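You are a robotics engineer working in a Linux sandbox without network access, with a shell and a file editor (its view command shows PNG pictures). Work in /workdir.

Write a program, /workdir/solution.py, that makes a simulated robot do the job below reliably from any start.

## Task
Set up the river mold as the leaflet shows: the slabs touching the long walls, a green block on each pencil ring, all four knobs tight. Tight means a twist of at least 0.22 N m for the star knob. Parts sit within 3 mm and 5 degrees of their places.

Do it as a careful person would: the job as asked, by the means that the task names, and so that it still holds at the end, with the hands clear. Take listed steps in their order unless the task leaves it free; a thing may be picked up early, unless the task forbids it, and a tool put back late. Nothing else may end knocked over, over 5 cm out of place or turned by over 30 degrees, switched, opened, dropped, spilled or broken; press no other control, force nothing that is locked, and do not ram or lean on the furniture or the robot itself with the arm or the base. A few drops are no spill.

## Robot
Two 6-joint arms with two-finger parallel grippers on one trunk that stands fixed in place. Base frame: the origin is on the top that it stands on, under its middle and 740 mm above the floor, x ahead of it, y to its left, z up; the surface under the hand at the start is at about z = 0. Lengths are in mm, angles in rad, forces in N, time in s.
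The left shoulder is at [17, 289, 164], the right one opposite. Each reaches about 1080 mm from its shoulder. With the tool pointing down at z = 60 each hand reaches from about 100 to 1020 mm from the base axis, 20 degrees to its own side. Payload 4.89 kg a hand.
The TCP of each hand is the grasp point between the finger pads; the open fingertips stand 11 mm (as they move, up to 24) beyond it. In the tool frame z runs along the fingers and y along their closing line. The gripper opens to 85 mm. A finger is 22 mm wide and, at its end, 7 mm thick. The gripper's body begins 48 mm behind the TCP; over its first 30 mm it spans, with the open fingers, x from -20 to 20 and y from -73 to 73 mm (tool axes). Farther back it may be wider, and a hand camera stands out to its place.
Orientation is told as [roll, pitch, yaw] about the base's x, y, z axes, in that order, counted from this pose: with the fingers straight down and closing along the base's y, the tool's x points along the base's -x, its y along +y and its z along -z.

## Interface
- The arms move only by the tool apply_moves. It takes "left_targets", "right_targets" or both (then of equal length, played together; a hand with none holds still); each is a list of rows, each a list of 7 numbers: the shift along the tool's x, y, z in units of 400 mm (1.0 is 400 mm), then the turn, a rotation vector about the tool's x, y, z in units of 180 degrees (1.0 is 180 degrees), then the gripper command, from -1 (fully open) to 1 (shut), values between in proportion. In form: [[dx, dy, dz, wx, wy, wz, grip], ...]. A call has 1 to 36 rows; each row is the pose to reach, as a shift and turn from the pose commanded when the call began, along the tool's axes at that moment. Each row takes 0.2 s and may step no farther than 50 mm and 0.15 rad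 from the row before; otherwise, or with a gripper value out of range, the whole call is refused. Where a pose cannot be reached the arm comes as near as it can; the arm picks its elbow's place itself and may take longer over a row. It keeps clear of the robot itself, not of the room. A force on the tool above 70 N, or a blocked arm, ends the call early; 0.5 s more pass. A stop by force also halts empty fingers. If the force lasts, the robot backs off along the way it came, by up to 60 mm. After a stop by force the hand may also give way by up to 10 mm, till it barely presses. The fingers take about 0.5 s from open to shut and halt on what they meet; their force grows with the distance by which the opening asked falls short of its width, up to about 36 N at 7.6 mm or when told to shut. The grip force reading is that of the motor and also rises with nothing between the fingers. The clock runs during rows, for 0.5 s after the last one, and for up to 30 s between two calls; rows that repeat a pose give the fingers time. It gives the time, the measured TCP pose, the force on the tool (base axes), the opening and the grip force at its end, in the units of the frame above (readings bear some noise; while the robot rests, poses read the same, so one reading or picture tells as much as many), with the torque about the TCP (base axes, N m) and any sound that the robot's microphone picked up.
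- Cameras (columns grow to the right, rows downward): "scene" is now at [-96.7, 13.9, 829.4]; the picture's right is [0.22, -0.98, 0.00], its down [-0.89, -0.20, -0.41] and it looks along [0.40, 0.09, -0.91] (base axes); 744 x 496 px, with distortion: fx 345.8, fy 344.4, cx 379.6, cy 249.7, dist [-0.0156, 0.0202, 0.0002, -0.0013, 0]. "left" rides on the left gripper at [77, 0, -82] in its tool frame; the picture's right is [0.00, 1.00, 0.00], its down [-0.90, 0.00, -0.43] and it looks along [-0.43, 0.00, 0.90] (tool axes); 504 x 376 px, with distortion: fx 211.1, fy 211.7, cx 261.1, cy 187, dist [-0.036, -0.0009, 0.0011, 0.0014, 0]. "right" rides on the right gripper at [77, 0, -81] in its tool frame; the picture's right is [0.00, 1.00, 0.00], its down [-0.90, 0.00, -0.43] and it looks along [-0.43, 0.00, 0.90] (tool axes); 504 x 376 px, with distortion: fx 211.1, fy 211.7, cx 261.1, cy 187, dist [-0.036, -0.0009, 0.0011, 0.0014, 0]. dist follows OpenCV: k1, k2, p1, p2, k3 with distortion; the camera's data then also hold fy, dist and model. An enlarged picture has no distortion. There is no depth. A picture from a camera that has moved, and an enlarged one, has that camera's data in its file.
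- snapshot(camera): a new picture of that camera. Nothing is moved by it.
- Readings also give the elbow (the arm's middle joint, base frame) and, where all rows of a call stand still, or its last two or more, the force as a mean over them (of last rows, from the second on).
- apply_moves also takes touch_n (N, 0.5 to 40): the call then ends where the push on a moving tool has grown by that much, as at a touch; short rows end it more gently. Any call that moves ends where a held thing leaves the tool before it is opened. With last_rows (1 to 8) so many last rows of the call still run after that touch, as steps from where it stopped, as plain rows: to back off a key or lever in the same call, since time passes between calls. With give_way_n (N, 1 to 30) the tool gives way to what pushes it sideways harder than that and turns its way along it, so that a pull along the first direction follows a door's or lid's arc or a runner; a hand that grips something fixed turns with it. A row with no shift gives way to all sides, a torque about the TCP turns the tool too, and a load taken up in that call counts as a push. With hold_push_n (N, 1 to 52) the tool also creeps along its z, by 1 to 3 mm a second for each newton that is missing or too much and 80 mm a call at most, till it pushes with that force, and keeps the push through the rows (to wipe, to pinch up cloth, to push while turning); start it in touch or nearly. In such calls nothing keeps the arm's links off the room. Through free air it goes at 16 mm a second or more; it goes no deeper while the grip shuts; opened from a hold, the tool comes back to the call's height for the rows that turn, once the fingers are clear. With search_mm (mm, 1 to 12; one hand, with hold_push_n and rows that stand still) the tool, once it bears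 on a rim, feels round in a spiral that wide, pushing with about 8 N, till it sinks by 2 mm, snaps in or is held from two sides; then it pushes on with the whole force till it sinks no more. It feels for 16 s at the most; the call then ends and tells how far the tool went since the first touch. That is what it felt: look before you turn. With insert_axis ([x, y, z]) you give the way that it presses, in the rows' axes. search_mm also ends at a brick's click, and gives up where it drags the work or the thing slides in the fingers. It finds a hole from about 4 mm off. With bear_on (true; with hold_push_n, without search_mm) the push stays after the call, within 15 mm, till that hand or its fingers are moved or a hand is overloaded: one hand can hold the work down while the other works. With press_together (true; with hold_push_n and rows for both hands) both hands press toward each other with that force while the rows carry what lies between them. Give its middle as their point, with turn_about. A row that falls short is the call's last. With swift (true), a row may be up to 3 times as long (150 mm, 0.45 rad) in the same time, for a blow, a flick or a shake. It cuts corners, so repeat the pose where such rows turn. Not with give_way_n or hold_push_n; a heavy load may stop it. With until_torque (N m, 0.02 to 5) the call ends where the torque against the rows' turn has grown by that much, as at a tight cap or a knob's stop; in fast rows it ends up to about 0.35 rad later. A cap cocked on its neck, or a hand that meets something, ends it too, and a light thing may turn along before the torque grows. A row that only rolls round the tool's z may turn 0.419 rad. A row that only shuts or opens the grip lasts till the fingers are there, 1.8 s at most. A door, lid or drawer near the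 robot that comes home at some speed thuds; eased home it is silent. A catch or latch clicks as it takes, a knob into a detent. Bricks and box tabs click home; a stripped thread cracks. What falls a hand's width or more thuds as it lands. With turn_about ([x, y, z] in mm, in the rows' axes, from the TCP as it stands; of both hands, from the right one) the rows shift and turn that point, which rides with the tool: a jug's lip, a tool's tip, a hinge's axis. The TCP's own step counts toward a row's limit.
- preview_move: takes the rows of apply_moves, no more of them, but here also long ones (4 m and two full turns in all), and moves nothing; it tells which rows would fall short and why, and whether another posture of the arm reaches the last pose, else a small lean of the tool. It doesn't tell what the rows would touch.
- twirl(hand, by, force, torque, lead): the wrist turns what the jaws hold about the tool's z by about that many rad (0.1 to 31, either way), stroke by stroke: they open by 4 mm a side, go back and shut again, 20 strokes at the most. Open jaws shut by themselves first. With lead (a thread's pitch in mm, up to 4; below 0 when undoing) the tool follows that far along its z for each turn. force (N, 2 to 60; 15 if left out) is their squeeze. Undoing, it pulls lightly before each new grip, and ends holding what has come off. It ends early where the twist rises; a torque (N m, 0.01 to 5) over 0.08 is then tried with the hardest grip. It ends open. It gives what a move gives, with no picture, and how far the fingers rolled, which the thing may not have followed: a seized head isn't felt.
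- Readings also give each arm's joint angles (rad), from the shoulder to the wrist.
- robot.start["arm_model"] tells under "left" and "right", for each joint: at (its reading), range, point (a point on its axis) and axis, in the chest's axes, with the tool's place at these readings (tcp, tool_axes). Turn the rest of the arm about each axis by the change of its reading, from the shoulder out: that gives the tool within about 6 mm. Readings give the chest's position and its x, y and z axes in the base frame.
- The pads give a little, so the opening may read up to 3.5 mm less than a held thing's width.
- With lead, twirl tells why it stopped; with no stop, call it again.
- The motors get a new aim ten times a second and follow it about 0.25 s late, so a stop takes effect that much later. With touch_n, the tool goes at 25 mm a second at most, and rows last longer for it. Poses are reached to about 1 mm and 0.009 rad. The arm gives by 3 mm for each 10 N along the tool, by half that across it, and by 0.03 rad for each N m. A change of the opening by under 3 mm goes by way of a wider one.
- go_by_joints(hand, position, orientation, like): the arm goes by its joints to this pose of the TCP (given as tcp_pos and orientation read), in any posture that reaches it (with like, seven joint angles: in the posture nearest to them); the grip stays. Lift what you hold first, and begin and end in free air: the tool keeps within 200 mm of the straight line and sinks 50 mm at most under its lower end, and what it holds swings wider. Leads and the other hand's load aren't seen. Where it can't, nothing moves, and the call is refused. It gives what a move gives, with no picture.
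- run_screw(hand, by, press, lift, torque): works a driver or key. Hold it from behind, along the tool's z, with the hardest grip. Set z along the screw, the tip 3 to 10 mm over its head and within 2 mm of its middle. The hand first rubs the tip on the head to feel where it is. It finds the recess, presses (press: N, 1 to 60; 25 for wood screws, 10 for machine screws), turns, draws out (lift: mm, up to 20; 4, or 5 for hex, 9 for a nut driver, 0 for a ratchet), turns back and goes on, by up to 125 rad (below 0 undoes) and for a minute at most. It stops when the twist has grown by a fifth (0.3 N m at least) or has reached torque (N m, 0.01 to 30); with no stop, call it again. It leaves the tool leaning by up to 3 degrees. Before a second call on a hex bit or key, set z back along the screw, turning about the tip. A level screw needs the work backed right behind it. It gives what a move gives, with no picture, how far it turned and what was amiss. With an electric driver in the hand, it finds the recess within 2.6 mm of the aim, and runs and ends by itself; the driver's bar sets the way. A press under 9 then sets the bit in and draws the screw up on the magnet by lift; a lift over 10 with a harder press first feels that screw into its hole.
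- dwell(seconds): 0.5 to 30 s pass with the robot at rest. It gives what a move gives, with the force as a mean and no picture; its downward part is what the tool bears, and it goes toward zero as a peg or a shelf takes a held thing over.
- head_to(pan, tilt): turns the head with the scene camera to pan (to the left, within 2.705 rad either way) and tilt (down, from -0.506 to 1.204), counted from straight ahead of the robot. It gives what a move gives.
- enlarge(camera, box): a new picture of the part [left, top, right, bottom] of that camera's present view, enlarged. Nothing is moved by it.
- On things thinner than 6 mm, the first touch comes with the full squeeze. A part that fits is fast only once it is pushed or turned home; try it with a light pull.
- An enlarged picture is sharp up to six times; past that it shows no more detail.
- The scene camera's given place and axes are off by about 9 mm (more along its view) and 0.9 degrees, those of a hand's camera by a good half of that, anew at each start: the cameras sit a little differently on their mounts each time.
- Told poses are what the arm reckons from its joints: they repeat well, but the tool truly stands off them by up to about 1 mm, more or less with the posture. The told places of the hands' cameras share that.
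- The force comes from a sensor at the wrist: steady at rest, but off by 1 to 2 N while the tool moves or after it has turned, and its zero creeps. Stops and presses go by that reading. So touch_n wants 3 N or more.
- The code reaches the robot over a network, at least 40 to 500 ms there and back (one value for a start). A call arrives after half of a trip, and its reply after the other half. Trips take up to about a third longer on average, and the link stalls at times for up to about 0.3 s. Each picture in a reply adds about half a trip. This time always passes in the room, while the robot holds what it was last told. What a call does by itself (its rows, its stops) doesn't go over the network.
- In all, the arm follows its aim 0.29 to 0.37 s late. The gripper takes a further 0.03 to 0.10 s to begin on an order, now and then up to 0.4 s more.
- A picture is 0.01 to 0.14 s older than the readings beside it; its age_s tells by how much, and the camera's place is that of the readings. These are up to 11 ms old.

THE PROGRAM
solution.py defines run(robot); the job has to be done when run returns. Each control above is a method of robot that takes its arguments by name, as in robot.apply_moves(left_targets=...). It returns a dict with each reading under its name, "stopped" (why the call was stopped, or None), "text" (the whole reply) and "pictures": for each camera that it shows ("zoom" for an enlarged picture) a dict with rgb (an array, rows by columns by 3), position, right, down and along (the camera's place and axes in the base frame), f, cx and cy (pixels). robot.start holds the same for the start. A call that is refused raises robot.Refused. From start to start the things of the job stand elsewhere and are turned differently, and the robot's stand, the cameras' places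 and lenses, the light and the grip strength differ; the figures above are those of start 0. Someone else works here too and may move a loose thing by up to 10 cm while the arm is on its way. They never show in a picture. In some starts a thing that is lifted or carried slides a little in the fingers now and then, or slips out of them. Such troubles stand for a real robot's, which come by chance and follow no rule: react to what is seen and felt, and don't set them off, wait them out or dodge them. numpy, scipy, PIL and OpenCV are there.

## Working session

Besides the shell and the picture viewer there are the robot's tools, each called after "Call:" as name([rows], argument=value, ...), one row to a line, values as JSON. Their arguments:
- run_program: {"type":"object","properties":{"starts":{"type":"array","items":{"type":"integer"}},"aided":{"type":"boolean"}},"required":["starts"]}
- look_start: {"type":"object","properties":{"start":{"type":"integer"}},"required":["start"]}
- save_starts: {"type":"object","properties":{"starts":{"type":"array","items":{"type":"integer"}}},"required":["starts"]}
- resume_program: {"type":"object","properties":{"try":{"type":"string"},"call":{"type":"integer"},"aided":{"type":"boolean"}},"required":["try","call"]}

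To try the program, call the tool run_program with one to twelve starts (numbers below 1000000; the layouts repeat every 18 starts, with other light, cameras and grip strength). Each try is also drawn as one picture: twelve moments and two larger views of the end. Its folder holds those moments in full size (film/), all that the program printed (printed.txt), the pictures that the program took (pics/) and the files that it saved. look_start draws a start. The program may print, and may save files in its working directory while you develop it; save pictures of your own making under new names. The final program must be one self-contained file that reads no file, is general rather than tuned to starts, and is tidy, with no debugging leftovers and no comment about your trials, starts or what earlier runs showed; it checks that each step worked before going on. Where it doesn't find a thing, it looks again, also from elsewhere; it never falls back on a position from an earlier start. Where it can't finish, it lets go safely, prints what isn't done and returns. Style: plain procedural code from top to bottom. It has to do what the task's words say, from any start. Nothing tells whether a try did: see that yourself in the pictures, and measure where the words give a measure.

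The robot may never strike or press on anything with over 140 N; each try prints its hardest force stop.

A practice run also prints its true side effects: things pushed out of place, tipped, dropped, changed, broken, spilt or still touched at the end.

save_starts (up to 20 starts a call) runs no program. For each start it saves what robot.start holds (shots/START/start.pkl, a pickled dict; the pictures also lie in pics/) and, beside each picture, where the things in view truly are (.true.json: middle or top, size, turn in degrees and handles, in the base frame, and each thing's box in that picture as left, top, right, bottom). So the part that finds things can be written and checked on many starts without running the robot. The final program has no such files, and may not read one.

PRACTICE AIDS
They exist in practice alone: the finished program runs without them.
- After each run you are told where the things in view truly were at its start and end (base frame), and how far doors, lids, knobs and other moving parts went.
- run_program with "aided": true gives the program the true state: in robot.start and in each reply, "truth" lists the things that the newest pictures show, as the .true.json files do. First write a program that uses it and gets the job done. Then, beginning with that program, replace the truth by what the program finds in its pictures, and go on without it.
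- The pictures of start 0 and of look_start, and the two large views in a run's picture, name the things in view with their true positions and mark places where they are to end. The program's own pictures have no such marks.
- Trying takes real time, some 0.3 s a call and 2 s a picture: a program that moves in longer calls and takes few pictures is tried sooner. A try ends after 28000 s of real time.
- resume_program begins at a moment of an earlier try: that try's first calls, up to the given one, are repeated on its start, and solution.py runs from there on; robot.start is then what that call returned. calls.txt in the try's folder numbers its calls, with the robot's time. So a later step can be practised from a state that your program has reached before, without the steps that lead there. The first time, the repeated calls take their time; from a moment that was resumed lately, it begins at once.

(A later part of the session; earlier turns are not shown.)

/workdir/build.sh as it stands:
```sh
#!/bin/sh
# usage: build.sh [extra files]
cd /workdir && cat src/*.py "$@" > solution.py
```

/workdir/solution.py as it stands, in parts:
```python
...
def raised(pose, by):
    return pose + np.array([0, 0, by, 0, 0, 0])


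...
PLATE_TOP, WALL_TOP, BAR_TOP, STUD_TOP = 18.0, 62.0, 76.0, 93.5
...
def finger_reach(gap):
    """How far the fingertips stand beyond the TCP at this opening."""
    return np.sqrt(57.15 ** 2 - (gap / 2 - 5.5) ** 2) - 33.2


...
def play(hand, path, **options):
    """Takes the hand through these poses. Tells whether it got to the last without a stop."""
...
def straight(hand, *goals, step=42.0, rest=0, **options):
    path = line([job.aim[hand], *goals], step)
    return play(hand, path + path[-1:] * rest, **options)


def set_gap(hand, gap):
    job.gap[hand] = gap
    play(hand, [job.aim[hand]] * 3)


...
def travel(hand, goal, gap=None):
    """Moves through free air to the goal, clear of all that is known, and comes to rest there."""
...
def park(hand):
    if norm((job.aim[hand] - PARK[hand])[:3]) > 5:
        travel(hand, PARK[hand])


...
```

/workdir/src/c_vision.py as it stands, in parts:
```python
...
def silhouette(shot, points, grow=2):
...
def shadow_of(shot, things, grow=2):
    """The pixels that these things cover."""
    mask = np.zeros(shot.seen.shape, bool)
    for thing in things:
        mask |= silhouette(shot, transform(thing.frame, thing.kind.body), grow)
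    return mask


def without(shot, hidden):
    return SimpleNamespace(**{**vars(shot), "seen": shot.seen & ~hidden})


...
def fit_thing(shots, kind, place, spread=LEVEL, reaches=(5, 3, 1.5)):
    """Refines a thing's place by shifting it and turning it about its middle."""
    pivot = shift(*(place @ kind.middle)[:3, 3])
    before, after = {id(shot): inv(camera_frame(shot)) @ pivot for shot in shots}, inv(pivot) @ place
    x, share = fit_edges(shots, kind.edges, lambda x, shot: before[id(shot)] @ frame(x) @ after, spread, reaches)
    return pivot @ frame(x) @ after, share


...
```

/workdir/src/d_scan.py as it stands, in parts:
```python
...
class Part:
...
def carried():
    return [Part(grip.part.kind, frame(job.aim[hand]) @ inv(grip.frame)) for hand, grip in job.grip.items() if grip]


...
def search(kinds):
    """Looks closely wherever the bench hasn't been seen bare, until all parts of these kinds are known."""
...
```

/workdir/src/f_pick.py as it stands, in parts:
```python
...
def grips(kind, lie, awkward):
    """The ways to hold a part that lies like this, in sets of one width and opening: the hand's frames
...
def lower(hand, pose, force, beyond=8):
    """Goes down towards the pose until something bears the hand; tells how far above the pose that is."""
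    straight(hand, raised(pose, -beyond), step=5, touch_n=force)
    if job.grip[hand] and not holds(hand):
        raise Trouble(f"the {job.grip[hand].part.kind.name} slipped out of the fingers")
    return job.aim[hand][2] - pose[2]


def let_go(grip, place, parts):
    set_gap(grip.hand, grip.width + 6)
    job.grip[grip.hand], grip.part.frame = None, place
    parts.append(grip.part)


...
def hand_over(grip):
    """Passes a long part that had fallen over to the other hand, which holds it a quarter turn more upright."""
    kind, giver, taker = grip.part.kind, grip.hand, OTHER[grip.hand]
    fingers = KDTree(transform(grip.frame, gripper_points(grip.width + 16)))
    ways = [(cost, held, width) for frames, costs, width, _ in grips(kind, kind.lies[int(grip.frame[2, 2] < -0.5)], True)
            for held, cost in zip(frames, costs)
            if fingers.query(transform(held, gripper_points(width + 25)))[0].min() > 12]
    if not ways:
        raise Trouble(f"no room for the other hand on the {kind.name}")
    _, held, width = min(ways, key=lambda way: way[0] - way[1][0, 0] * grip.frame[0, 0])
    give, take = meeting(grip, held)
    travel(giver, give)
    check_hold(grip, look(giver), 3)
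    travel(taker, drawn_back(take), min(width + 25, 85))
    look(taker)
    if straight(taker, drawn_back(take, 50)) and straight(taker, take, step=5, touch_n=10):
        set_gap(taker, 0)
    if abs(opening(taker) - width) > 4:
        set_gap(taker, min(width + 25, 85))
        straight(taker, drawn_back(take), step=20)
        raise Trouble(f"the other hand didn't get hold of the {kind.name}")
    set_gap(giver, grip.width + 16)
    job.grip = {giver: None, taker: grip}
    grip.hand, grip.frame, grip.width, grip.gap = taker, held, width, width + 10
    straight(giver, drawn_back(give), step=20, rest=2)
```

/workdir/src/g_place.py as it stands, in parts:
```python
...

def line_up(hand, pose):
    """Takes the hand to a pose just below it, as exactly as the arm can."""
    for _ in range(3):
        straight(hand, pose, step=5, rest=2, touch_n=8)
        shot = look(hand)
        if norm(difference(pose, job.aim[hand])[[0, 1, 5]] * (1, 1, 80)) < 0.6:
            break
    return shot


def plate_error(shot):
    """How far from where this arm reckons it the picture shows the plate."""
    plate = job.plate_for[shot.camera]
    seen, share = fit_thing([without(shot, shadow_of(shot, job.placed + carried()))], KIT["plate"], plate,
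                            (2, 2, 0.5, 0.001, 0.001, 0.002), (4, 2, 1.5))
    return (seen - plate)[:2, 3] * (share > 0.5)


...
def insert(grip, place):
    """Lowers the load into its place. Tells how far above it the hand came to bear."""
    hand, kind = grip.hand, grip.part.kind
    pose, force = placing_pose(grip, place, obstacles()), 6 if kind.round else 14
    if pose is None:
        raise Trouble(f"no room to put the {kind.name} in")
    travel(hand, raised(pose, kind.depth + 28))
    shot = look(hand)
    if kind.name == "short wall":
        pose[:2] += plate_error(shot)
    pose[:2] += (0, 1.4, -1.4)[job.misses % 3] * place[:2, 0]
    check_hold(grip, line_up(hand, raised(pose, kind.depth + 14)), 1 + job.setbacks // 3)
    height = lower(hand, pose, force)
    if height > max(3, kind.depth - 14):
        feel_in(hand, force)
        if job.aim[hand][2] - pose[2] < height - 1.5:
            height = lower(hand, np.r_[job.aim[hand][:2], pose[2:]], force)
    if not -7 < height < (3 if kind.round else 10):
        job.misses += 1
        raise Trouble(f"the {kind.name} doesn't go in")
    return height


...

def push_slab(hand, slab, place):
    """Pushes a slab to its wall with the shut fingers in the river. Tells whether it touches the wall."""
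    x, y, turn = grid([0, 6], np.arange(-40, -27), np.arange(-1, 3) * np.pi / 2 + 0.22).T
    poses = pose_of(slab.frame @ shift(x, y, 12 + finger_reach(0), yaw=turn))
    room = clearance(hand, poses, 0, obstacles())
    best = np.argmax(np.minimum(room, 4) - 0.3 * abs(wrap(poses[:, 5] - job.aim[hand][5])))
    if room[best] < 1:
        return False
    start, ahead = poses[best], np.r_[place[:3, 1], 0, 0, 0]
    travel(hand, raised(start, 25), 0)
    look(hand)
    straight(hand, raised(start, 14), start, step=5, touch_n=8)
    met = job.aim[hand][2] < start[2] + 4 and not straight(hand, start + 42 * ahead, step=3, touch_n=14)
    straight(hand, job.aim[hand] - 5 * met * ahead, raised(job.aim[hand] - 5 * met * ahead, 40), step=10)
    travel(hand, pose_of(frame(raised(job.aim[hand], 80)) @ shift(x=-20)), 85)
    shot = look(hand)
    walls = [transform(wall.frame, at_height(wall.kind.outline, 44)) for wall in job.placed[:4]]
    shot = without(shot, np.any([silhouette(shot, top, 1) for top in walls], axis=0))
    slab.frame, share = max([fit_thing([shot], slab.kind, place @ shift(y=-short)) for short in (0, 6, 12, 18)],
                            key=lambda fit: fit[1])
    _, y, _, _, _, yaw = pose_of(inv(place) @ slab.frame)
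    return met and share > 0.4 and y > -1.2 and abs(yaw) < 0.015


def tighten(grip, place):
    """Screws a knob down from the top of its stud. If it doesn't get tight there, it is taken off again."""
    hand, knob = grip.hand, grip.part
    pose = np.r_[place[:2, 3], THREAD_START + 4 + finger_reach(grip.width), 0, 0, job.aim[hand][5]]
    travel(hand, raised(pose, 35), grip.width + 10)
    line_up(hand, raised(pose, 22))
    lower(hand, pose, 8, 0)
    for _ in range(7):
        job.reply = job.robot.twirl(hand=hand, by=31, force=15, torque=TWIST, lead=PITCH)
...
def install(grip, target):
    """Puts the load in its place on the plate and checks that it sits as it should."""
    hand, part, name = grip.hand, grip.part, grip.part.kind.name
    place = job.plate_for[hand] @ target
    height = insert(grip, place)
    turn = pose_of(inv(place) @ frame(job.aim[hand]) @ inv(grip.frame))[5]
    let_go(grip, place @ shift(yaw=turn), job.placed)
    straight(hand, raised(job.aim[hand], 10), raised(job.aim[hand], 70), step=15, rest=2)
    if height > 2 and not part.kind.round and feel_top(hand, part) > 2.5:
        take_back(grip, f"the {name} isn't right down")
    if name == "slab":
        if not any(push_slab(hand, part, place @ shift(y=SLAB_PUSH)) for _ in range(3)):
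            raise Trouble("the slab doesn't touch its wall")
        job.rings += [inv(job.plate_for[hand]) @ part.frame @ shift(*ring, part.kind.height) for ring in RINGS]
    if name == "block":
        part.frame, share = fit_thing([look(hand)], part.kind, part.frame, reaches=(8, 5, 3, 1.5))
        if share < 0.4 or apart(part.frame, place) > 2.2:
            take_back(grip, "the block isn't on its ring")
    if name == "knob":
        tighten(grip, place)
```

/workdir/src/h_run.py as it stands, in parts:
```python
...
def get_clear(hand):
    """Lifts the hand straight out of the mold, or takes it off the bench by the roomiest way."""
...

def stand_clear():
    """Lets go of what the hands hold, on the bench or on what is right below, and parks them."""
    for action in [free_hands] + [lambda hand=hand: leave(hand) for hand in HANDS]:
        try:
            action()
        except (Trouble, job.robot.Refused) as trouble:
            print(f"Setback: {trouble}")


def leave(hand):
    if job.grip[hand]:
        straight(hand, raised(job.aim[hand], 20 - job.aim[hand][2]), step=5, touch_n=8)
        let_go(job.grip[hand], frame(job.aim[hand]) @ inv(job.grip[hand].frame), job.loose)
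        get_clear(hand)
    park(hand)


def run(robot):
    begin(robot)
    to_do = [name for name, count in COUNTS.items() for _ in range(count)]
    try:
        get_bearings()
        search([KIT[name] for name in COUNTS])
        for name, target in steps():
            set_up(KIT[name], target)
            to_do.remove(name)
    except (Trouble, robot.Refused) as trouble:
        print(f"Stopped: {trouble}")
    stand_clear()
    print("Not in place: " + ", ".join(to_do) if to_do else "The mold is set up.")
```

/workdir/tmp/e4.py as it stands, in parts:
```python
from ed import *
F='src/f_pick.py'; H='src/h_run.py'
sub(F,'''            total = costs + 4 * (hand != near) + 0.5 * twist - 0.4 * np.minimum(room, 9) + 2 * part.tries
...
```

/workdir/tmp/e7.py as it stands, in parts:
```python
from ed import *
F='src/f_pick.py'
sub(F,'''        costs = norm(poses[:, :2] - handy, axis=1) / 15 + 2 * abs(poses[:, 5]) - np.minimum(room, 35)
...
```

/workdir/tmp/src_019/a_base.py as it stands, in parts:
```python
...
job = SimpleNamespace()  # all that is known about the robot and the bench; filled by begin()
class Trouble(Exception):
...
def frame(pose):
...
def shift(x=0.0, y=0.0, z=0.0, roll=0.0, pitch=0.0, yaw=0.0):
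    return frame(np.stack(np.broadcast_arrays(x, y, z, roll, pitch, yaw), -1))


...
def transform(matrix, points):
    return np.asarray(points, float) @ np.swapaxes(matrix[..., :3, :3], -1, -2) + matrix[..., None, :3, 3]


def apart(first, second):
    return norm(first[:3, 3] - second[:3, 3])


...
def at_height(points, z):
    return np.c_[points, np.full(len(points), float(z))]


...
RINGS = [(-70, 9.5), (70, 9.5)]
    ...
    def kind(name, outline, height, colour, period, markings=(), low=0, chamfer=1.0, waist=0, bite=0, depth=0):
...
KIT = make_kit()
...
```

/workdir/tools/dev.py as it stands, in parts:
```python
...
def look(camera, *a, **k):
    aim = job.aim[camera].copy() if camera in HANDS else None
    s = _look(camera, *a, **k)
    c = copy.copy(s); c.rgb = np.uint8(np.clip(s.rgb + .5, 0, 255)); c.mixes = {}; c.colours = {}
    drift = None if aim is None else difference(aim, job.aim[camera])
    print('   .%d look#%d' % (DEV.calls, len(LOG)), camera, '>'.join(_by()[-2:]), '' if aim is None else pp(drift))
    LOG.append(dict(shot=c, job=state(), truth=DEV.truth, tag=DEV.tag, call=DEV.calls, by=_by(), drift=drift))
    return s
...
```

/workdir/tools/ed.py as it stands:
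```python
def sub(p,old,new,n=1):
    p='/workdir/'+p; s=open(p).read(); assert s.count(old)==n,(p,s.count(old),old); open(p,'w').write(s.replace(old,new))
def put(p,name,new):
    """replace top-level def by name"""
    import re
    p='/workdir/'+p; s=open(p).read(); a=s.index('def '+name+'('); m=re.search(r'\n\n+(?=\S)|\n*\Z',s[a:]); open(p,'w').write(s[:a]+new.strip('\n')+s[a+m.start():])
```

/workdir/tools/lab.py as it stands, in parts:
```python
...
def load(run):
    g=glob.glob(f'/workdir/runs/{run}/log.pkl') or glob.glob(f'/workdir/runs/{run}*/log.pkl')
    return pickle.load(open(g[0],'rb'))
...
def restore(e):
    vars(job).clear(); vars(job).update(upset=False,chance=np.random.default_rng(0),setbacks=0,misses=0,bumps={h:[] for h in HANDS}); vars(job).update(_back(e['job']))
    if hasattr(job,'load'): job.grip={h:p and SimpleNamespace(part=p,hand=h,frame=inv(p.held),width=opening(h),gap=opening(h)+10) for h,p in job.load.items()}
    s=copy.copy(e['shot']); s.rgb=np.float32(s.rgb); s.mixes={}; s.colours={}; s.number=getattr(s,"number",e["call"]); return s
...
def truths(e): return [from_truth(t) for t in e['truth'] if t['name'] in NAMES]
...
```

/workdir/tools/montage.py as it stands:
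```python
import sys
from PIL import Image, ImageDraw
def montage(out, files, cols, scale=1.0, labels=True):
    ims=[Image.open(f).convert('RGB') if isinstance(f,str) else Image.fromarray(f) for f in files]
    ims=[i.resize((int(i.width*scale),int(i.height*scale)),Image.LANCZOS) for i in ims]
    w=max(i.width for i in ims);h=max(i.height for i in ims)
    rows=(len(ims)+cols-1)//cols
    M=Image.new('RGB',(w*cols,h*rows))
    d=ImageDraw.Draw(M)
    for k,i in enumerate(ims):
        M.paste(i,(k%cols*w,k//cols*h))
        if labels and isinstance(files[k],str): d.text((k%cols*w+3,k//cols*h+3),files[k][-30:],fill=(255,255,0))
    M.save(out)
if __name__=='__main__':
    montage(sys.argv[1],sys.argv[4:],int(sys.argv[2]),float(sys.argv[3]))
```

```bash
cd /workdir && ./build.sh tools/dev.py && ./py tmp/f10.py 019; cat tools/lab.py; cat tmp/f9.py; ./py tmp/f9.py 019 | cut -c1-200; ls runs | tail -30; df -h . | tail -1
```

```text
019_start14 184 true [-1.5  1. ] abs [0.07 1.39] rel [-0.74  1.23] 0.96 0.78 [ 0.03 -0.85]
019_start36 70 true [0.5 0. ] abs [0.19 1.04] rel [1.23 1.27] 0.69 0.86 [-0.46 -1.33]
019_start40 79 true [-1.5  1. ] abs [0.48 0.51] rel [-0.9   0.23] 0.96 0.82 [-0.05 -1.07]
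019_start51 73 true [2.5 0. ] abs [1.55 0.99] rel [3.55 0.79] 0.82 0.98 [-0.28 -2.32]
[0.66 0.53 0.37 0.29 0.24 0.25] [0.64 0.65 0.61 0.59 0.84 0.55]
"""Offline helpers: load a run's log and restore the job state of any picture."""
import os; os.environ['OPENBLAS_NUM_THREADS']='1'
import sys,pickle,time,glob,copy; sys.path.insert(0,'/workdir'); sys.path.insert(0,'/workdir/tools')
import solution as S
from solution import *
from montage import montage
np.set_printoptions(legacy='1.25')
def load(run):
    g=glob.glob(f'/workdir/runs/{run}/log.pkl') or glob.glob(f'/workdir/runs/{run}*/log.pkl')
    return pickle.load(open(g[0],'rb'))
def _back(x):
    if getattr(x,'part',None) is True:
        p=Part(KIT[x.kind],x.frame); vars(p).update({k:v for k,v in vars(x).items() if k not in('kind','part')}); return p
    if isinstance(x,SimpleNamespace) and hasattr(x,'kind'):
        p=Part(KIT[x.kind.name],x.frame); p.held=getattr(x,'held',None); return p
    if isinstance(x,SimpleNamespace): return SimpleNamespace(**_back(vars(x)))
    if isinstance(x,list): return [_back(v) for v in x]
    if isinstance(x,dict): return {k:_back(v) for k,v in x.items()}
    return copy.deepcopy(x)
def restore(e):
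    vars(job).clear(); vars(job).update(upset=False,chance=np.random.default_rng(0),setbacks=0,misses=0,bumps={h:[] for h in HANDS}); vars(job).update(_back(e['job']))
    if hasattr(job,'load'): job.grip={h:p and SimpleNamespace(part=p,hand=h,frame=inv(p.held),width=opening(h),gap=opening(h)+10) for h,p in job.load.items()}
    s=copy.copy(e['shot']); s.rgb=np.float32(s.rgb); s.mixes={}; s.colours={}; s.number=getattr(s,"number",e["call"]); return s
def show(shot,mask=True):
    im=np.uint8(np.clip(shot.rgb,0,255)).copy()
    if mask: im[~shot.seen]=im[~shot.seen]//4*3+np.uint8([40,0,0])
    return im
def draw(im,shot,kind,place,col=(0,255,0),scale=1):
    for f in kind.edges:
        for p in edge_in_picture(shot,f,inv(camera_frame(shot))@place)[1]:
            if abs(p).max()<3000: cv2.circle(im,tuple(np.int32(np.round((p+.5)*scale-.5))),0,col)
    return im
NAMES={'walnut slab':'slab','long wall':'long wall','short wall':'short wall','clamp bar':'bar','hold-down block':'block','star knob':'knob'}
def from_truth(t):
    k=KIT[NAMES[t['name']]]
    return Part(k,shift(t['centre'][0],t['centre'][1],t['foot_top_z'][0],yaw=np.radians(t['yaw']+(90 if k.name in('short wall','bar') else 0))))
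def truths(e): return [from_truth(t) for t in e['truth'] if t['name'] in NAMES]
def err(p,T):
    c=[t for t in T if t.kind is p.kind]
    if not c: return np.full(3,999.)
    t=min(c,key=lambda t:norm(t.frame[:3,3]-p.frame[:3,3])); d=pose_of(inv(t.frame)@p.frame)
    return np.r_[d[:2],np.degrees(wrap(d[5]+(np.pi/2 if p.kind.name=='knob' else 0),p.kind.period)) if p.kind.period else 0]
def pics(specs,cols=3,scale=.8,mask=True,out='/workdir/tmp/m1.png'):
    """specs: {run: [picture numbers]}; draws the known parts"""
    ims=[]
    for r,ks in specs.items():
        L=load(r)
        for k in ks:
            s=restore(L[k]); im=show(open_bench(s) if mask==2 else s,mask)
            if mask:
                for p in job.loose+job.placed: draw(im,s,p.kind,p.frame,(255,0,255) if p.doubted else (0,255,0))
            cv2.putText(im,f'{r[4:]} #{k}',(5,20),0,.6,(255,255,0),2); ims.append(im)
    montage(out,ims,cols,scale)
def why(hand,poses,gap,maps,load=None,stance=PARK):
    poses, other = np.atleast_2d(poses), stance[OTHER[hand]]
    links, allowed = arm_links(hand, poses)
    oth=[(a, b, radius + 15) for a, b, radius in arm_links(OTHER[hand], other[None])[0]]+[(*transform(frame(other), [(0, 0, 40), (-20, 0, 80)]), 100)]
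    c,r = spheres(links[1:], 7); body=gripper_points(gap)
    if load is not None:
        rim = along_outline(load.kind.outline, 90)[0]
        body = np.vstack([body] + [transform(load.held, at_height(rim, z)) for z in (-SAG, load.kind.height)])
    P=transform(frame(poses),body)
    D=dict(allowed=allowed*200-100,armmast=gap_to_capsules(c,r,MAST)-8,armother=gap_to_capsules(c,r,oth)-8,armroom=gap_to_room(c,r),self=gap_to_capsules(c[:,28:],r[28:],links[:3])-26,armleaf=gap_to_leaflet(c,r)-10,low=(c[:,28:,2]-r[28:]).min(1)-40,
      things=gap_to_things(P,maps),leaf=gap_to_leaflet(P,0)-4,room=gap_to_room(P,0),gmast=gap_to_capsules(P,0,MAST)-5,gother=gap_to_capsules(P,0,oth)-5,gown=gap_to_capsules(P,0,links[:5])-21)
    A=np.array(list(D.values())); return [(list(D)[k],round(float(v),1)) for k,v in zip(A.argmin(0),A.min(0))]
def pp(T):
    p = pose_of(T) if np.ndim(T) == 2 else np.array(T); return np.r_[p[:3], np.degrees(p[3:])]
np.set_printoptions(suppress=True, precision=2, linewidth=200)
from lab import *
for r in sorted(glob.glob('runs/'+sys.argv[1]+'_*')):
    L=load(r[5:]); best=max(L[::-1],key=lambda e:sum(t['name'] in('hold-down block','walnut slab') and 25<t['centre'][2]<52 for t in e['truth']))
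    T=truths(best); R=[transform(t.frame,at_height(np.array(RINGS),20)) for t in T if t.kind.name=='slab']
    if not R: continue
    R=np.vstack(R); out=[]
    for t in T:
        if t.kind.name=='block':
            d=t.frame[:2,3]-R[:,:2]; out.append(d[norm(d,axis=1).argmin()].round(1))
    print(r[5:],*out)
print([t for t in best['truth'] if t['name']=='walnut slab'][0])
019_start14 [-1.5  0. ] [-0.5  0. ] [0.5 0. ] [-1.5  1. ]
019_start17 [0.5 0. ] [-0.5  0. ] [-0.5  0. ] [-0.5  0. ]
019_start36 [0.5 0. ] [-0.5  0. ] [-0.5  0. ] [0.5 0. ]
019_start37 [-0.5  0. ] [-0.5  0. ] [0.5 0. ] [0.5 0. ]
019_start39 [0.5 1. ] [ 0.5 -1. ] [-0.5  0. ] [-0.5  0. ]
019_start40 [-0.5 -1. ] [-0.5  1. ] [-0.5  0. ] [-1.5  1. ]
019_start41 [ 145.  -243.5] [   3.  -533.5] [  62.  -571.5] [ -15.  -220.5]
019_start43 [-0.5  0. ] [-0.5 -1. ] [ 0.5 -1. ] [ 0.5 -1. ]
019_start44 [0.5 0. ] [-0.5  0. ] [-0.5  1. ] [-0.5  0. ]
019_start46 [-0.5  1. ] [-0.5  1. ] [0.5 0. ] [0.5 0. ]
019_start47 [-0.5 -1. ] [ 0.5 -1. ] [ 0.5 -1. ] [-0.5 -1. ]
019_start51 [0.5 0. ] [0.5 0. ] [-0.5  0. ] [2.5 0. ]
{'name': 'walnut slab', 'centre': [324.0, 89.0, 28.0], 'size': [258.0, 63.0, 20.0], 'yaw': 90.0, 'tilt': 0, 'foot_top_z': [18.0, 38.0]}
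015_start20
015_start23
015_start25
015_start28
015_start31
016_start10
016_start11
016_start13
016_start27
016_start30
016_start38
016_start5
016_start6
017_start5
018_start19
018_start23
018_start28
018_start31
019_start14
019_start17
019_start36
019_start37
019_start39
019_start40
019_start41
019_start43
019_start44
019_start46
019_start47
019_start51
/dev/vda        252G  7.6G   74G  10% /
```

```bash
cd /workdir && cat > tmp/e1.py <<'EOF'
import sys; sys.path.insert(0,'tools')
from ed import *
sub('src/g_place.py','''def push_slab(hand, slab, place):''','''def slabs_only(shot):
    """The picture without the walls' tops and the blocks, which hide the slabs' edges."""
    tops = [silhouette(shot, transform(wall.frame, at_height(wall.kind.outline, wall.kind.height)), 1)
            for wall in placed("long wall", "short wall")]
    return without(shot, np.any(tops, axis=0) | shadow_of(shot, placed("block"), 1))


def push_slab(hand, slab, place):''')
sub('src/g_place.py','''    shot = look(hand)
    walls = [transform(wall.frame, at_height(wall.kind.outline, 44)) for wall in job.placed[:4]]
    shot = without(shot, np.any([silhouette(shot, top, 1) for top in walls], axis=0))
''','''    shot = slabs_only(look(hand))
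''')
sub('src/g_place.py','''def tighten(grip, place):''','''def nearest_ring(shot, block):
    """The ring that a block is nearest to, as this picture shows it."""
    slab = min(placed("slab"), key=lambda slab: apart(slab.frame, block.frame))
    place, _ = fit_thing([slabs_only(shot)], slab.kind, slab.frame, (2, 2, 0.2, 0.001, 0.001, 0.005), (4, 2, 1.5))
    return min(rings_on(place), key=lambda ring: apart(ring, block.frame))


def tighten(grip, place):''')
sub('src/g_place.py','''def line_up(hand, pose):''','''def placed(*names):
    return [part for part in job.placed if part.kind.name in names]


def rings_on(slab_frame):
    return [slab_frame @ shift(*ring, KIT["slab"].height) for ring in RINGS]


def line_up(hand, pose):''')
sub('src/g_place.py','''        job.rings += [inv(job.plate_for[hand]) @ part.frame @ shift(*ring, part.kind.height) for ring in RINGS]
    if name == "block":
        part.frame, share = fit_thing([look(hand)], part.kind, part.frame, reaches=(8, 5, 3, 1.5))
        if share < 0.4 or apart(part.frame, place) > 2.2:
''','''        job.rings += rings_on(inv(job.plate_for[hand]) @ part.frame)
    if name == "block":
        shot = look(hand)
        part.frame, share = fit_thing([shot], part.kind, part.frame, reaches=(8, 5, 3, 1.5))
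        if share < 0.4 or apart(part.frame, nearest_ring(shot, part)) > min(2.1 + 0.2 * job.setbacks, 3):
''')
EOF
python3 tmp/e1.py; ./build.sh tools/dev.py; ./pr 019_start51 'block' 220 | sed -n 1,30p; grep -n "look#7[0-3] " runs/019_start51/log.txt
```

```text
== /workdir/runs/019_start51
PICK block right [ 317.7 -247.12 -0.03 -0. -0. -9.51] grip [ 0. -0. 29.16 0. 0. 0. ] gap 40.0 final True grooves 0.0 loose 10 t 354.5
CHECK_HOLD block [ 1. -0.3 -0.54 0.73 0.96]
INSERT block -0.7
INSTALL block [1.55 0.99] 0.84
PICK block right [237.72 100.08 -0.02 0. -0. -5.9 ] grip [ 0. -0. 29.16 0. 0. 0. ] gap 40.0 final True grooves 0.0 loose 9 t 381.3
CHECK_HOLD block [ 0.43 -0.24 -0.31 0.21 1. ]
INSERT block -0.3
INSTALL block [0.07 1.17] 0.79
PICK block right [ 411.87 -392.3 -0.09 -0. -0. -16.49] grip [ 1.76 0.47 29.02 0. 8.59 14.9 ] gap 40.0 final True grooves 0.0 loose 8 t 408.4
CHECK_HOLD block [ 0.57 -0.03 -0.58 0.55 1. ]
INSERT block -0.5
INSTALL block [0.8 0.41] 0.94
PICK block right [ 184.67 -273. -0.06 -0. 0. -6.31] grip [ 1.82 3.1 28.61 0. 17.19 59.59] gap 40.0 final True grooves 0.0 loose 7 t 435.9
CHECK_HOLD block [ 0.72 -0.24 -0.68 0.51 1. ]
INSERT block -0.7
INSTALL block [0.6 0.14] 0.9
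222:   .187 look#70 right pick_up>pick_up [0.53 0.06 0.17 0.02 0.03 0.09]
225:   .190 look#71 right install>insert [-1.09 -0.73  0.76  0.02  0.14 -0.  ]
227:   .192 look#72 right insert>line_up [-0.09  0.55  0.06  0.02  0.14 -0.02]
233:   .196 look#73 right set_up>install [-0.47 -0.31 -0.46 -0.06  0.   -0.03]
```

```bash
cd /workdir && sed -n 212,234p runs/019_start51/log.txt | cut -c1-190; cat > tmp/f11.py <<'EOF'
from lab import *
# at hover (insert look) how well does the ring fit vs truth, and what is the error budget
E=[]
for r in sorted(glob.glob('runs/'+sys.argv[1]+'_*')):
    L=load(r[5:])
    for k,e in enumerate(L):
        if e['by'][-1]!='install': continue
        s=restore(e); part=job.placed[-1]
        if part.kind.name!='block': continue
        place=part.frame
        part.frame, share = fit_thing([s], part.kind, part.frame, reaches=(8, 5, 3, 1.5))
        ring=nearest_ring(s,part)
        T=truths(e); R=np.vstack([transform(t.frame,at_height(np.array(RINGS),20)) for t in T if t.kind.name=='slab'])
        t=min([t for t in T if t.kind.name=='block'],key=lambda t:apart(t.frame,place)); q=t.frame[:2,3]-R[:,:2]; q=q[norm(q,axis=1).argmin()]
        j=max(i for i in range(k) if L[i]['by'][-1]=='insert')
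        s1=restore(L[j]); ring1=nearest_ring(without(s1,shadow_of(s1,carried())),Part(KIT['block'],place))
        row=np.r_[q,(part.frame-ring)[:2,3],(place-ring)[:2,3],(place-ring1)[:2,3]]; E.append(row)
        if norm(q)>1.3 or norm(row[6:])>1.3: print(r[5:],k,s.camera,row)
E=np.array(E); print(E.mean(0),E.std(0)); print((E[:,:2]-E[:,6:]).std(0),(E[:,:2]-E[:,6:]).mean(0))
EOF
./py tmp/f11.py 019
```

```text
PUSH_SLAB True [-1.58 -0.63 -0.01 -0.    0.   -0.26] 0.53
INSTALL slab [-18.37  -1.55] 
   .180 t=351.9 l park>travel [401.2 479.5 299.1  -0.3   0.1  -0.4] F [-0.6, -0.3, -5.5] T [0.05, -0.17, 0.14] w 84.7 
   .181 t=354.5 r view>travel [ 326.7 -248.   125.5    0.     0.    -5.2] F [-0.9, -0.1, 0.0] T [0.01, -0.13, 0.0] w 84.4 
   .182 look#68 right fetch>view [ 0.54 -0.02 -0.7  -0.07  0.01 -0.22]
PICK block right [ 317.7  -247.12   -0.03   -0.     -0.     -9.51] grip [ 0.   -0.   29.16  0.    0.    0.  ] gap 40.0 final True grooves 0.0 loose 10 t 354.5
   .183 t=357.4 r pick_up>travel [ 316.4 -246.4   59.8    0.    -0.2   -9.6] F [-0.9, 0.2, 0.0] T [-0.02, -0.14, -0.02] w 39.5 
   .184 look#69 right pick_up>pick_up [-0.71  0.14  0.34 -0.07 -0.2  -0.1 ]
   .185 t=360.5 r pick_up>pick_up [ 317.6 -246.4   29.3    0.1    0.   -12.3] F [0.4, 0.1, -0.1] T [-0.01, 0.06, 0.01] w 39.5 
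   .186 t=362.1 r pick_up>set_gap [ 317.6 -246.4   29.3    0.1    0.   -12.3] F [0.5, -0.1, -0.2] T [0.01, 0.07, 0.01] w 29.6 
   .187 look#70 right pick_up>pick_up [0.53 0.06 0.17 0.02 0.03 0.09]
   .188 t=363.9 r pick_up>pick_up [ 316.9 -246.4   58.9    0.1    0.   -12.3] F [0.1, 0.7, -0.3] T [-0.11, 0.0, -0.02] w 29.6 
   .189 t=368.2 r insert>travel [316.5 157.9 120.3   0.1   0.2  -2.3] F [0.0, 0.6, -0.8] T [-0.09, -0.01, 0.0] w 29.6 
   .190 look#71 right install>insert [-1.09 -0.73  0.76  0.02  0.14 -0.  ]
   .191 t=370.4 r insert>line_up [318.1 159.  105.8   0.1   0.2  -2.3] F [0.6, -0.3, 1.0] T [0.04, 0.1, 0.01] w 29.6 
   .192 look#72 right insert>line_up [-0.09  0.55  0.06  0.02  0.14 -0.02]
CHECK_HOLD block [ 1.   -0.3  -0.54  0.73  0.96]
   [193 t=373.6 r insert>lower [318.8 159.1  66.9   0.1  -0.3  -2.3] F [-1.5, 0.4, 0.6] T [-0.03, -0.2, -0.01] w 29.6 stopped in row 10 (right hand): TOUCH
INSERT block -0.7
   .194 t=375.3 r let_go>set_gap [318.8 159.1  66.9   0.1  -0.3  -2.3] F [-1.2, 0.3, 0.0] T [-0.03, -0.16, -0.01] w 35.1 
   .195 t=377.5 r set_up>install [318.4 158.8 136.5   0.1  -0.3  -2.3] F [-0.5, -0.4, -0.5] T [0.07, -0.06, -0.02] w 35.1 
   .196 look#73 right set_up>install [-0.47 -0.31 -0.46 -0.06  0.   -0.03]
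INSTALL block [1.55 0.99] 0.84
019_start14 178 right [-1.5   0.   -0.83  0.4  -1.32 -0.82 -1.6  -0.76]
019_start14 184 right [-1.5   1.   -0.74  1.23 -0.81 -0.16 -0.94 -0.29]
019_start17 116 right [-0.5   0.   -0.91  0.73 -1.53  0.27 -1.51  0.22]
019_start39 157 right [-1.5   0.   -0.7   0.08 -0.12  0.05 -0.2   0.16]
019_start39 178 right [ 0.5   1.    0.39  0.47 -1.08  0.52 -1.06  0.85]
019_start40 79 right [-1.5   1.   -0.9   0.23 -1.38 -0.28 -1.73 -0.48]
019_start43 98 right [-0.5  -1.   -0.39 -0.27 -1.1  -0.55 -1.31 -0.55]
019_start44 86 right [-0.5   0.   -1.   -1.17 -0.81 -0.73 -1.14 -0.93]
019_start47 95 right [ 0.5  -1.   -0.26  0.2  -1.2  -0.44 -1.22 -0.52]
019_start51 73 right [ 2.5   0.    3.55  0.79  2.   -0.2   1.45 -0.36]
[-0.14 -0.05  0.24  0.25 -0.29 -0.23 -0.4  -0.31] [0.74 0.6  0.84 0.55 0.72 0.41 0.67 0.4 ]
[0.65 0.62] [0.26 0.27]
```

```bash
cd /workdir && cat > tmp/e2.py <<'EOF'
import sys; sys.path.insert(0,'tools')
from ed import *
s=open('src/g_place.py').read()
import re
def cut(name):
    global s
    a=s.index('def '+name+'('); m=re.search(r'\n\n\n',s[a:]); t=s[a:a+m.end()]; s=s[:a]+s[a+m.end():]; return t
so=cut('slabs_only'); cut('nearest_ring')
nr='''def nearest_ring(shot, place):
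    """The pencil ring nearest to a place, as this picture shows it."""
    slab = min(placed("slab"), key=lambda slab: apart(slab.frame, place))
    seen, _ = fit_thing([slabs_only(shot)], slab.kind, slab.frame, (2, 2, 0.2, 0.001, 0.001, 0.005), (4, 2, 1.5))
    return min(rings_on(seen), key=lambda ring: apart(ring, place))


'''
so=so.replace('placed("block"), 1','placed("block") + carried(), 1')
s=s.replace('def line_up(',so+nr+'def line_up(')
open('src/g_place.py','w').write(s)
sub('src/g_place.py','nearest_ring(shot, part))','nearest_ring(shot, place))')
sub('src/g_place.py','''        pose[:2] += plate_error(shot)
''','''        pose[:2] += plate_error(shot)
    if kind.name == "block":  # this picture and the one after the slab's push both count
        pose[:2] += 0.6 * (nearest_ring(shot, place) - place)[:2, 3]
''')
EOF
python3 tmp/e2.py; ./build.sh tools/dev.py; sed -i 's/nearest_ring(s,part)/nearest_ring(s,place)/; s/nearest_ring(without(s1,shadow_of(s1,carried())),Part(KIT\[.block.\],place))/nearest_ring(s1,place)/' tmp/f11.py; ./py tmp/f11.py 019 | tail -2; ./ev 019 | grep -v '^INSERT\|^PICK' | cut -c1-130
```

```text
[-0.14 -0.05  0.24  0.25 -0.29 -0.23 -0.4  -0.31] [0.74 0.6  0.84 0.55 0.72 0.41 0.67 0.41]
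[0.65 0.62] [0.27 0.27]
== /workdir/runs/019_start14
      2 Setback: the left hand stopped on its way: out of reach
EXAMINE long wall 1 [367 564 22 0 0 141]
== /workdir/runs/019_start17
Setback: the block has slid in the fingers
PUT_DOWN block [338 -158 0 0 0 0]
Setback: the right hand stopped on its way: r8 the held thing left the tool
EXAMINE bar 1 [492 -185 7 0 0 163]
== /workdir/runs/019_start36
== /workdir/runs/019_start37
== /workdir/runs/019_start39
Setback: the left hand stopped on its way: r9 the held thing left the tool
EXAMINE slab 1 [397 314 9 0 0 20]
Setback: the left hand stopped on its way: r9 the held thing left the tool
EXAMINE slab 1 [334 336 9 -180 0 -157]
Setback: no room for the other hand on the slab
PUT_DOWN slab [426 432 20 -180 0 -91]
EXAMINE slab 1 [425 432 9 -180 0 -91]
Setback: no room for the other hand on the slab
PUT_DOWN slab [444 432 20 -180 0 -91]
EXAMINE slab 1 [443 432 10 -180 0 -91]
Setback: no room for the other hand on the slab
PUT_DOWN slab [390 432 20 -180 0 -91]
EXAMINE slab 2 [390 435 9 -180 0 -91]
Setback: no room for the other hand on the slab
PUT_DOWN slab [390 432 20 -180 0 -91]
EXAMINE slab 1 [389 432 9 180 0 -91]
Setback: no room to pass the slab to the other hand
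EXAMINE slab 1 [391 442 9 -180 0 -89]
Setback: no room for the other hand on the slab
PUT_DOWN slab [444 432 20 -180 0 -91]
EXAMINE slab 1 [443 432 9 -180 0 -91]
Setback: no room to pass the slab to the other hand
PUT_DOWN slab [444 432 20 -180 0 -91]
EXAMINE slab 1 [443 432 9 -180 0 -91]
PUT_DOWN slab [516 -188 31 90 0 0]
EXAMINE slab 1 [518 -198 30 89 1 0]
PUT_DOWN slab [390 360 0 0 0 22]
EXAMINE knob 1 [401 -405 9 0 0 108]
== /workdir/runs/019_start40
Setback: the bar didn't come up with the hand
EXAMINE bar 1 [484 -270 7 0 0 -0]
EXAMINE knob 1 [423 -129 9 0 0 31]
Setback: the knob isn't where it was
EXAMINE knob 1 [153 -310 9 0 0 -136]
== /workdir/runs/019_start41
Stopped: the right camera doesn't make out the plate
== /workdir/runs/019_start43
      3 Setback: the bench isn't in full view
Setback: the slab isn't where it was
EXAMINE slab 1 [426 466 9 0 0 -1]
== /workdir/runs/019_start44
== /workdir/runs/019_start46
== /workdir/runs/019_start47
Setback: the left hand stopped on its way: r8 the held thing left the tool
EXAMINE slab 2 [374 329 9 0 0 20]
Setback: the slab isn't where it was
EXAMINE slab 2 [421 353 10 0 0 19]
Setback: the knob didn't come up with the hand
EXAMINE knob 1 [165 -342 9 0 0 169]
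== /workdir/runs/019_start51
Setback: the slab has slid in the fingers
PUT_DOWN slab [336 416 0 0 0 0]
EXAMINE knob 1 [172 -337 9 0 0 144]
```

```bash
cd /workdir && cat > tmp/e3.py <<'EOF'
import sys; sys.path.insert(0,'tools')
from ed import *
sub('src/f_pick.py','''    ways = [(cost, held, width) for frames, costs, width, _ in grips(kind, kind.lies[int(grip.frame[2, 2] < -0.5)], True)
            for held, cost in zip(frames, costs)
''','''    lie = kind.lies[1 if grip.frame[2, 2] < -0.5 else 0]
    ways = [(cost, held, width) for frames, costs, width, _ in grips(kind, lie, True)
            for held, cost in zip(frames, costs)
''')
s=open('src/h_run.py').read()
a=s.index('def stand_clear'); b=s.index('def run(')
s=s[:a]+'''def leave(hand):
    """Lets go of a load on whatever is right below it, and parks the hand."""
    if job.grip[hand]:
        straight(hand, raised(job.aim[hand], 20 - job.aim[hand][2]), step=5, touch_n=8)
        let_go(job.grip[hand], frame(job.aim[hand]) @ inv(job.grip[hand].frame), job.loose)
        get_clear(hand)
    park(hand)


def stand_clear():
    """Ends with both hands empty and parked, going on even where one of the steps fails."""
    for action, *arguments in [(free_hands,), (leave, "left"), (leave, "right")]:
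        try:
            action(*arguments)
        except (Trouble, job.robot.Refused) as trouble:
            print(f"Setback: {trouble}")


'''+s[b:]
open('src/h_run.py','w').write(s)
import glob
for f in sorted(glob.glob('src/*.py')):
    t=open(f).read().rstrip('\n'); open(f,'w').write(t+('\n' if f.endswith('h_run.py') else '\n\n\n'))
EOF
python3 tmp/e3.py; cat > tools/x3.py <<'EOF'


# measures the twist that it takes to undo two of the knobs
_stand_clear = stand_clear
def stand_clear():
    h = 'right'
    for knob in placed('knob')[::3]:
        park('left')
        pose = np.r_[knob.frame[:2, 3], BAR_TOP + 6 + finger_reach(36), 0, 0, 0]
        travel(h, raised(pose, 35), 46); line_up(h, raised(pose, 22)); lower(h, pose, 8, 0)
        set_gap(h, 0); z = job.reply[h + '_torque'][2]; T = []
        for _ in range(16):
            play(h, [job.aim[h] + (0, 0, 0, 0, 0, 0.025)] * 2); T.append(round(job.reply[h + '_torque'][2] - z, 2))
        print('UNDO', z, T)
        set_gap(h, 46); straight(h, raised(job.aim[h], 50), rest=2)
    _stand_clear()
EOF
./build.sh; awk 'length>120' solution.py; ./build.sh tools/x3.py tools/dev.py; python3 -c "import solution"; cp -r src tmp/src_020
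```

```text
(no output)
```

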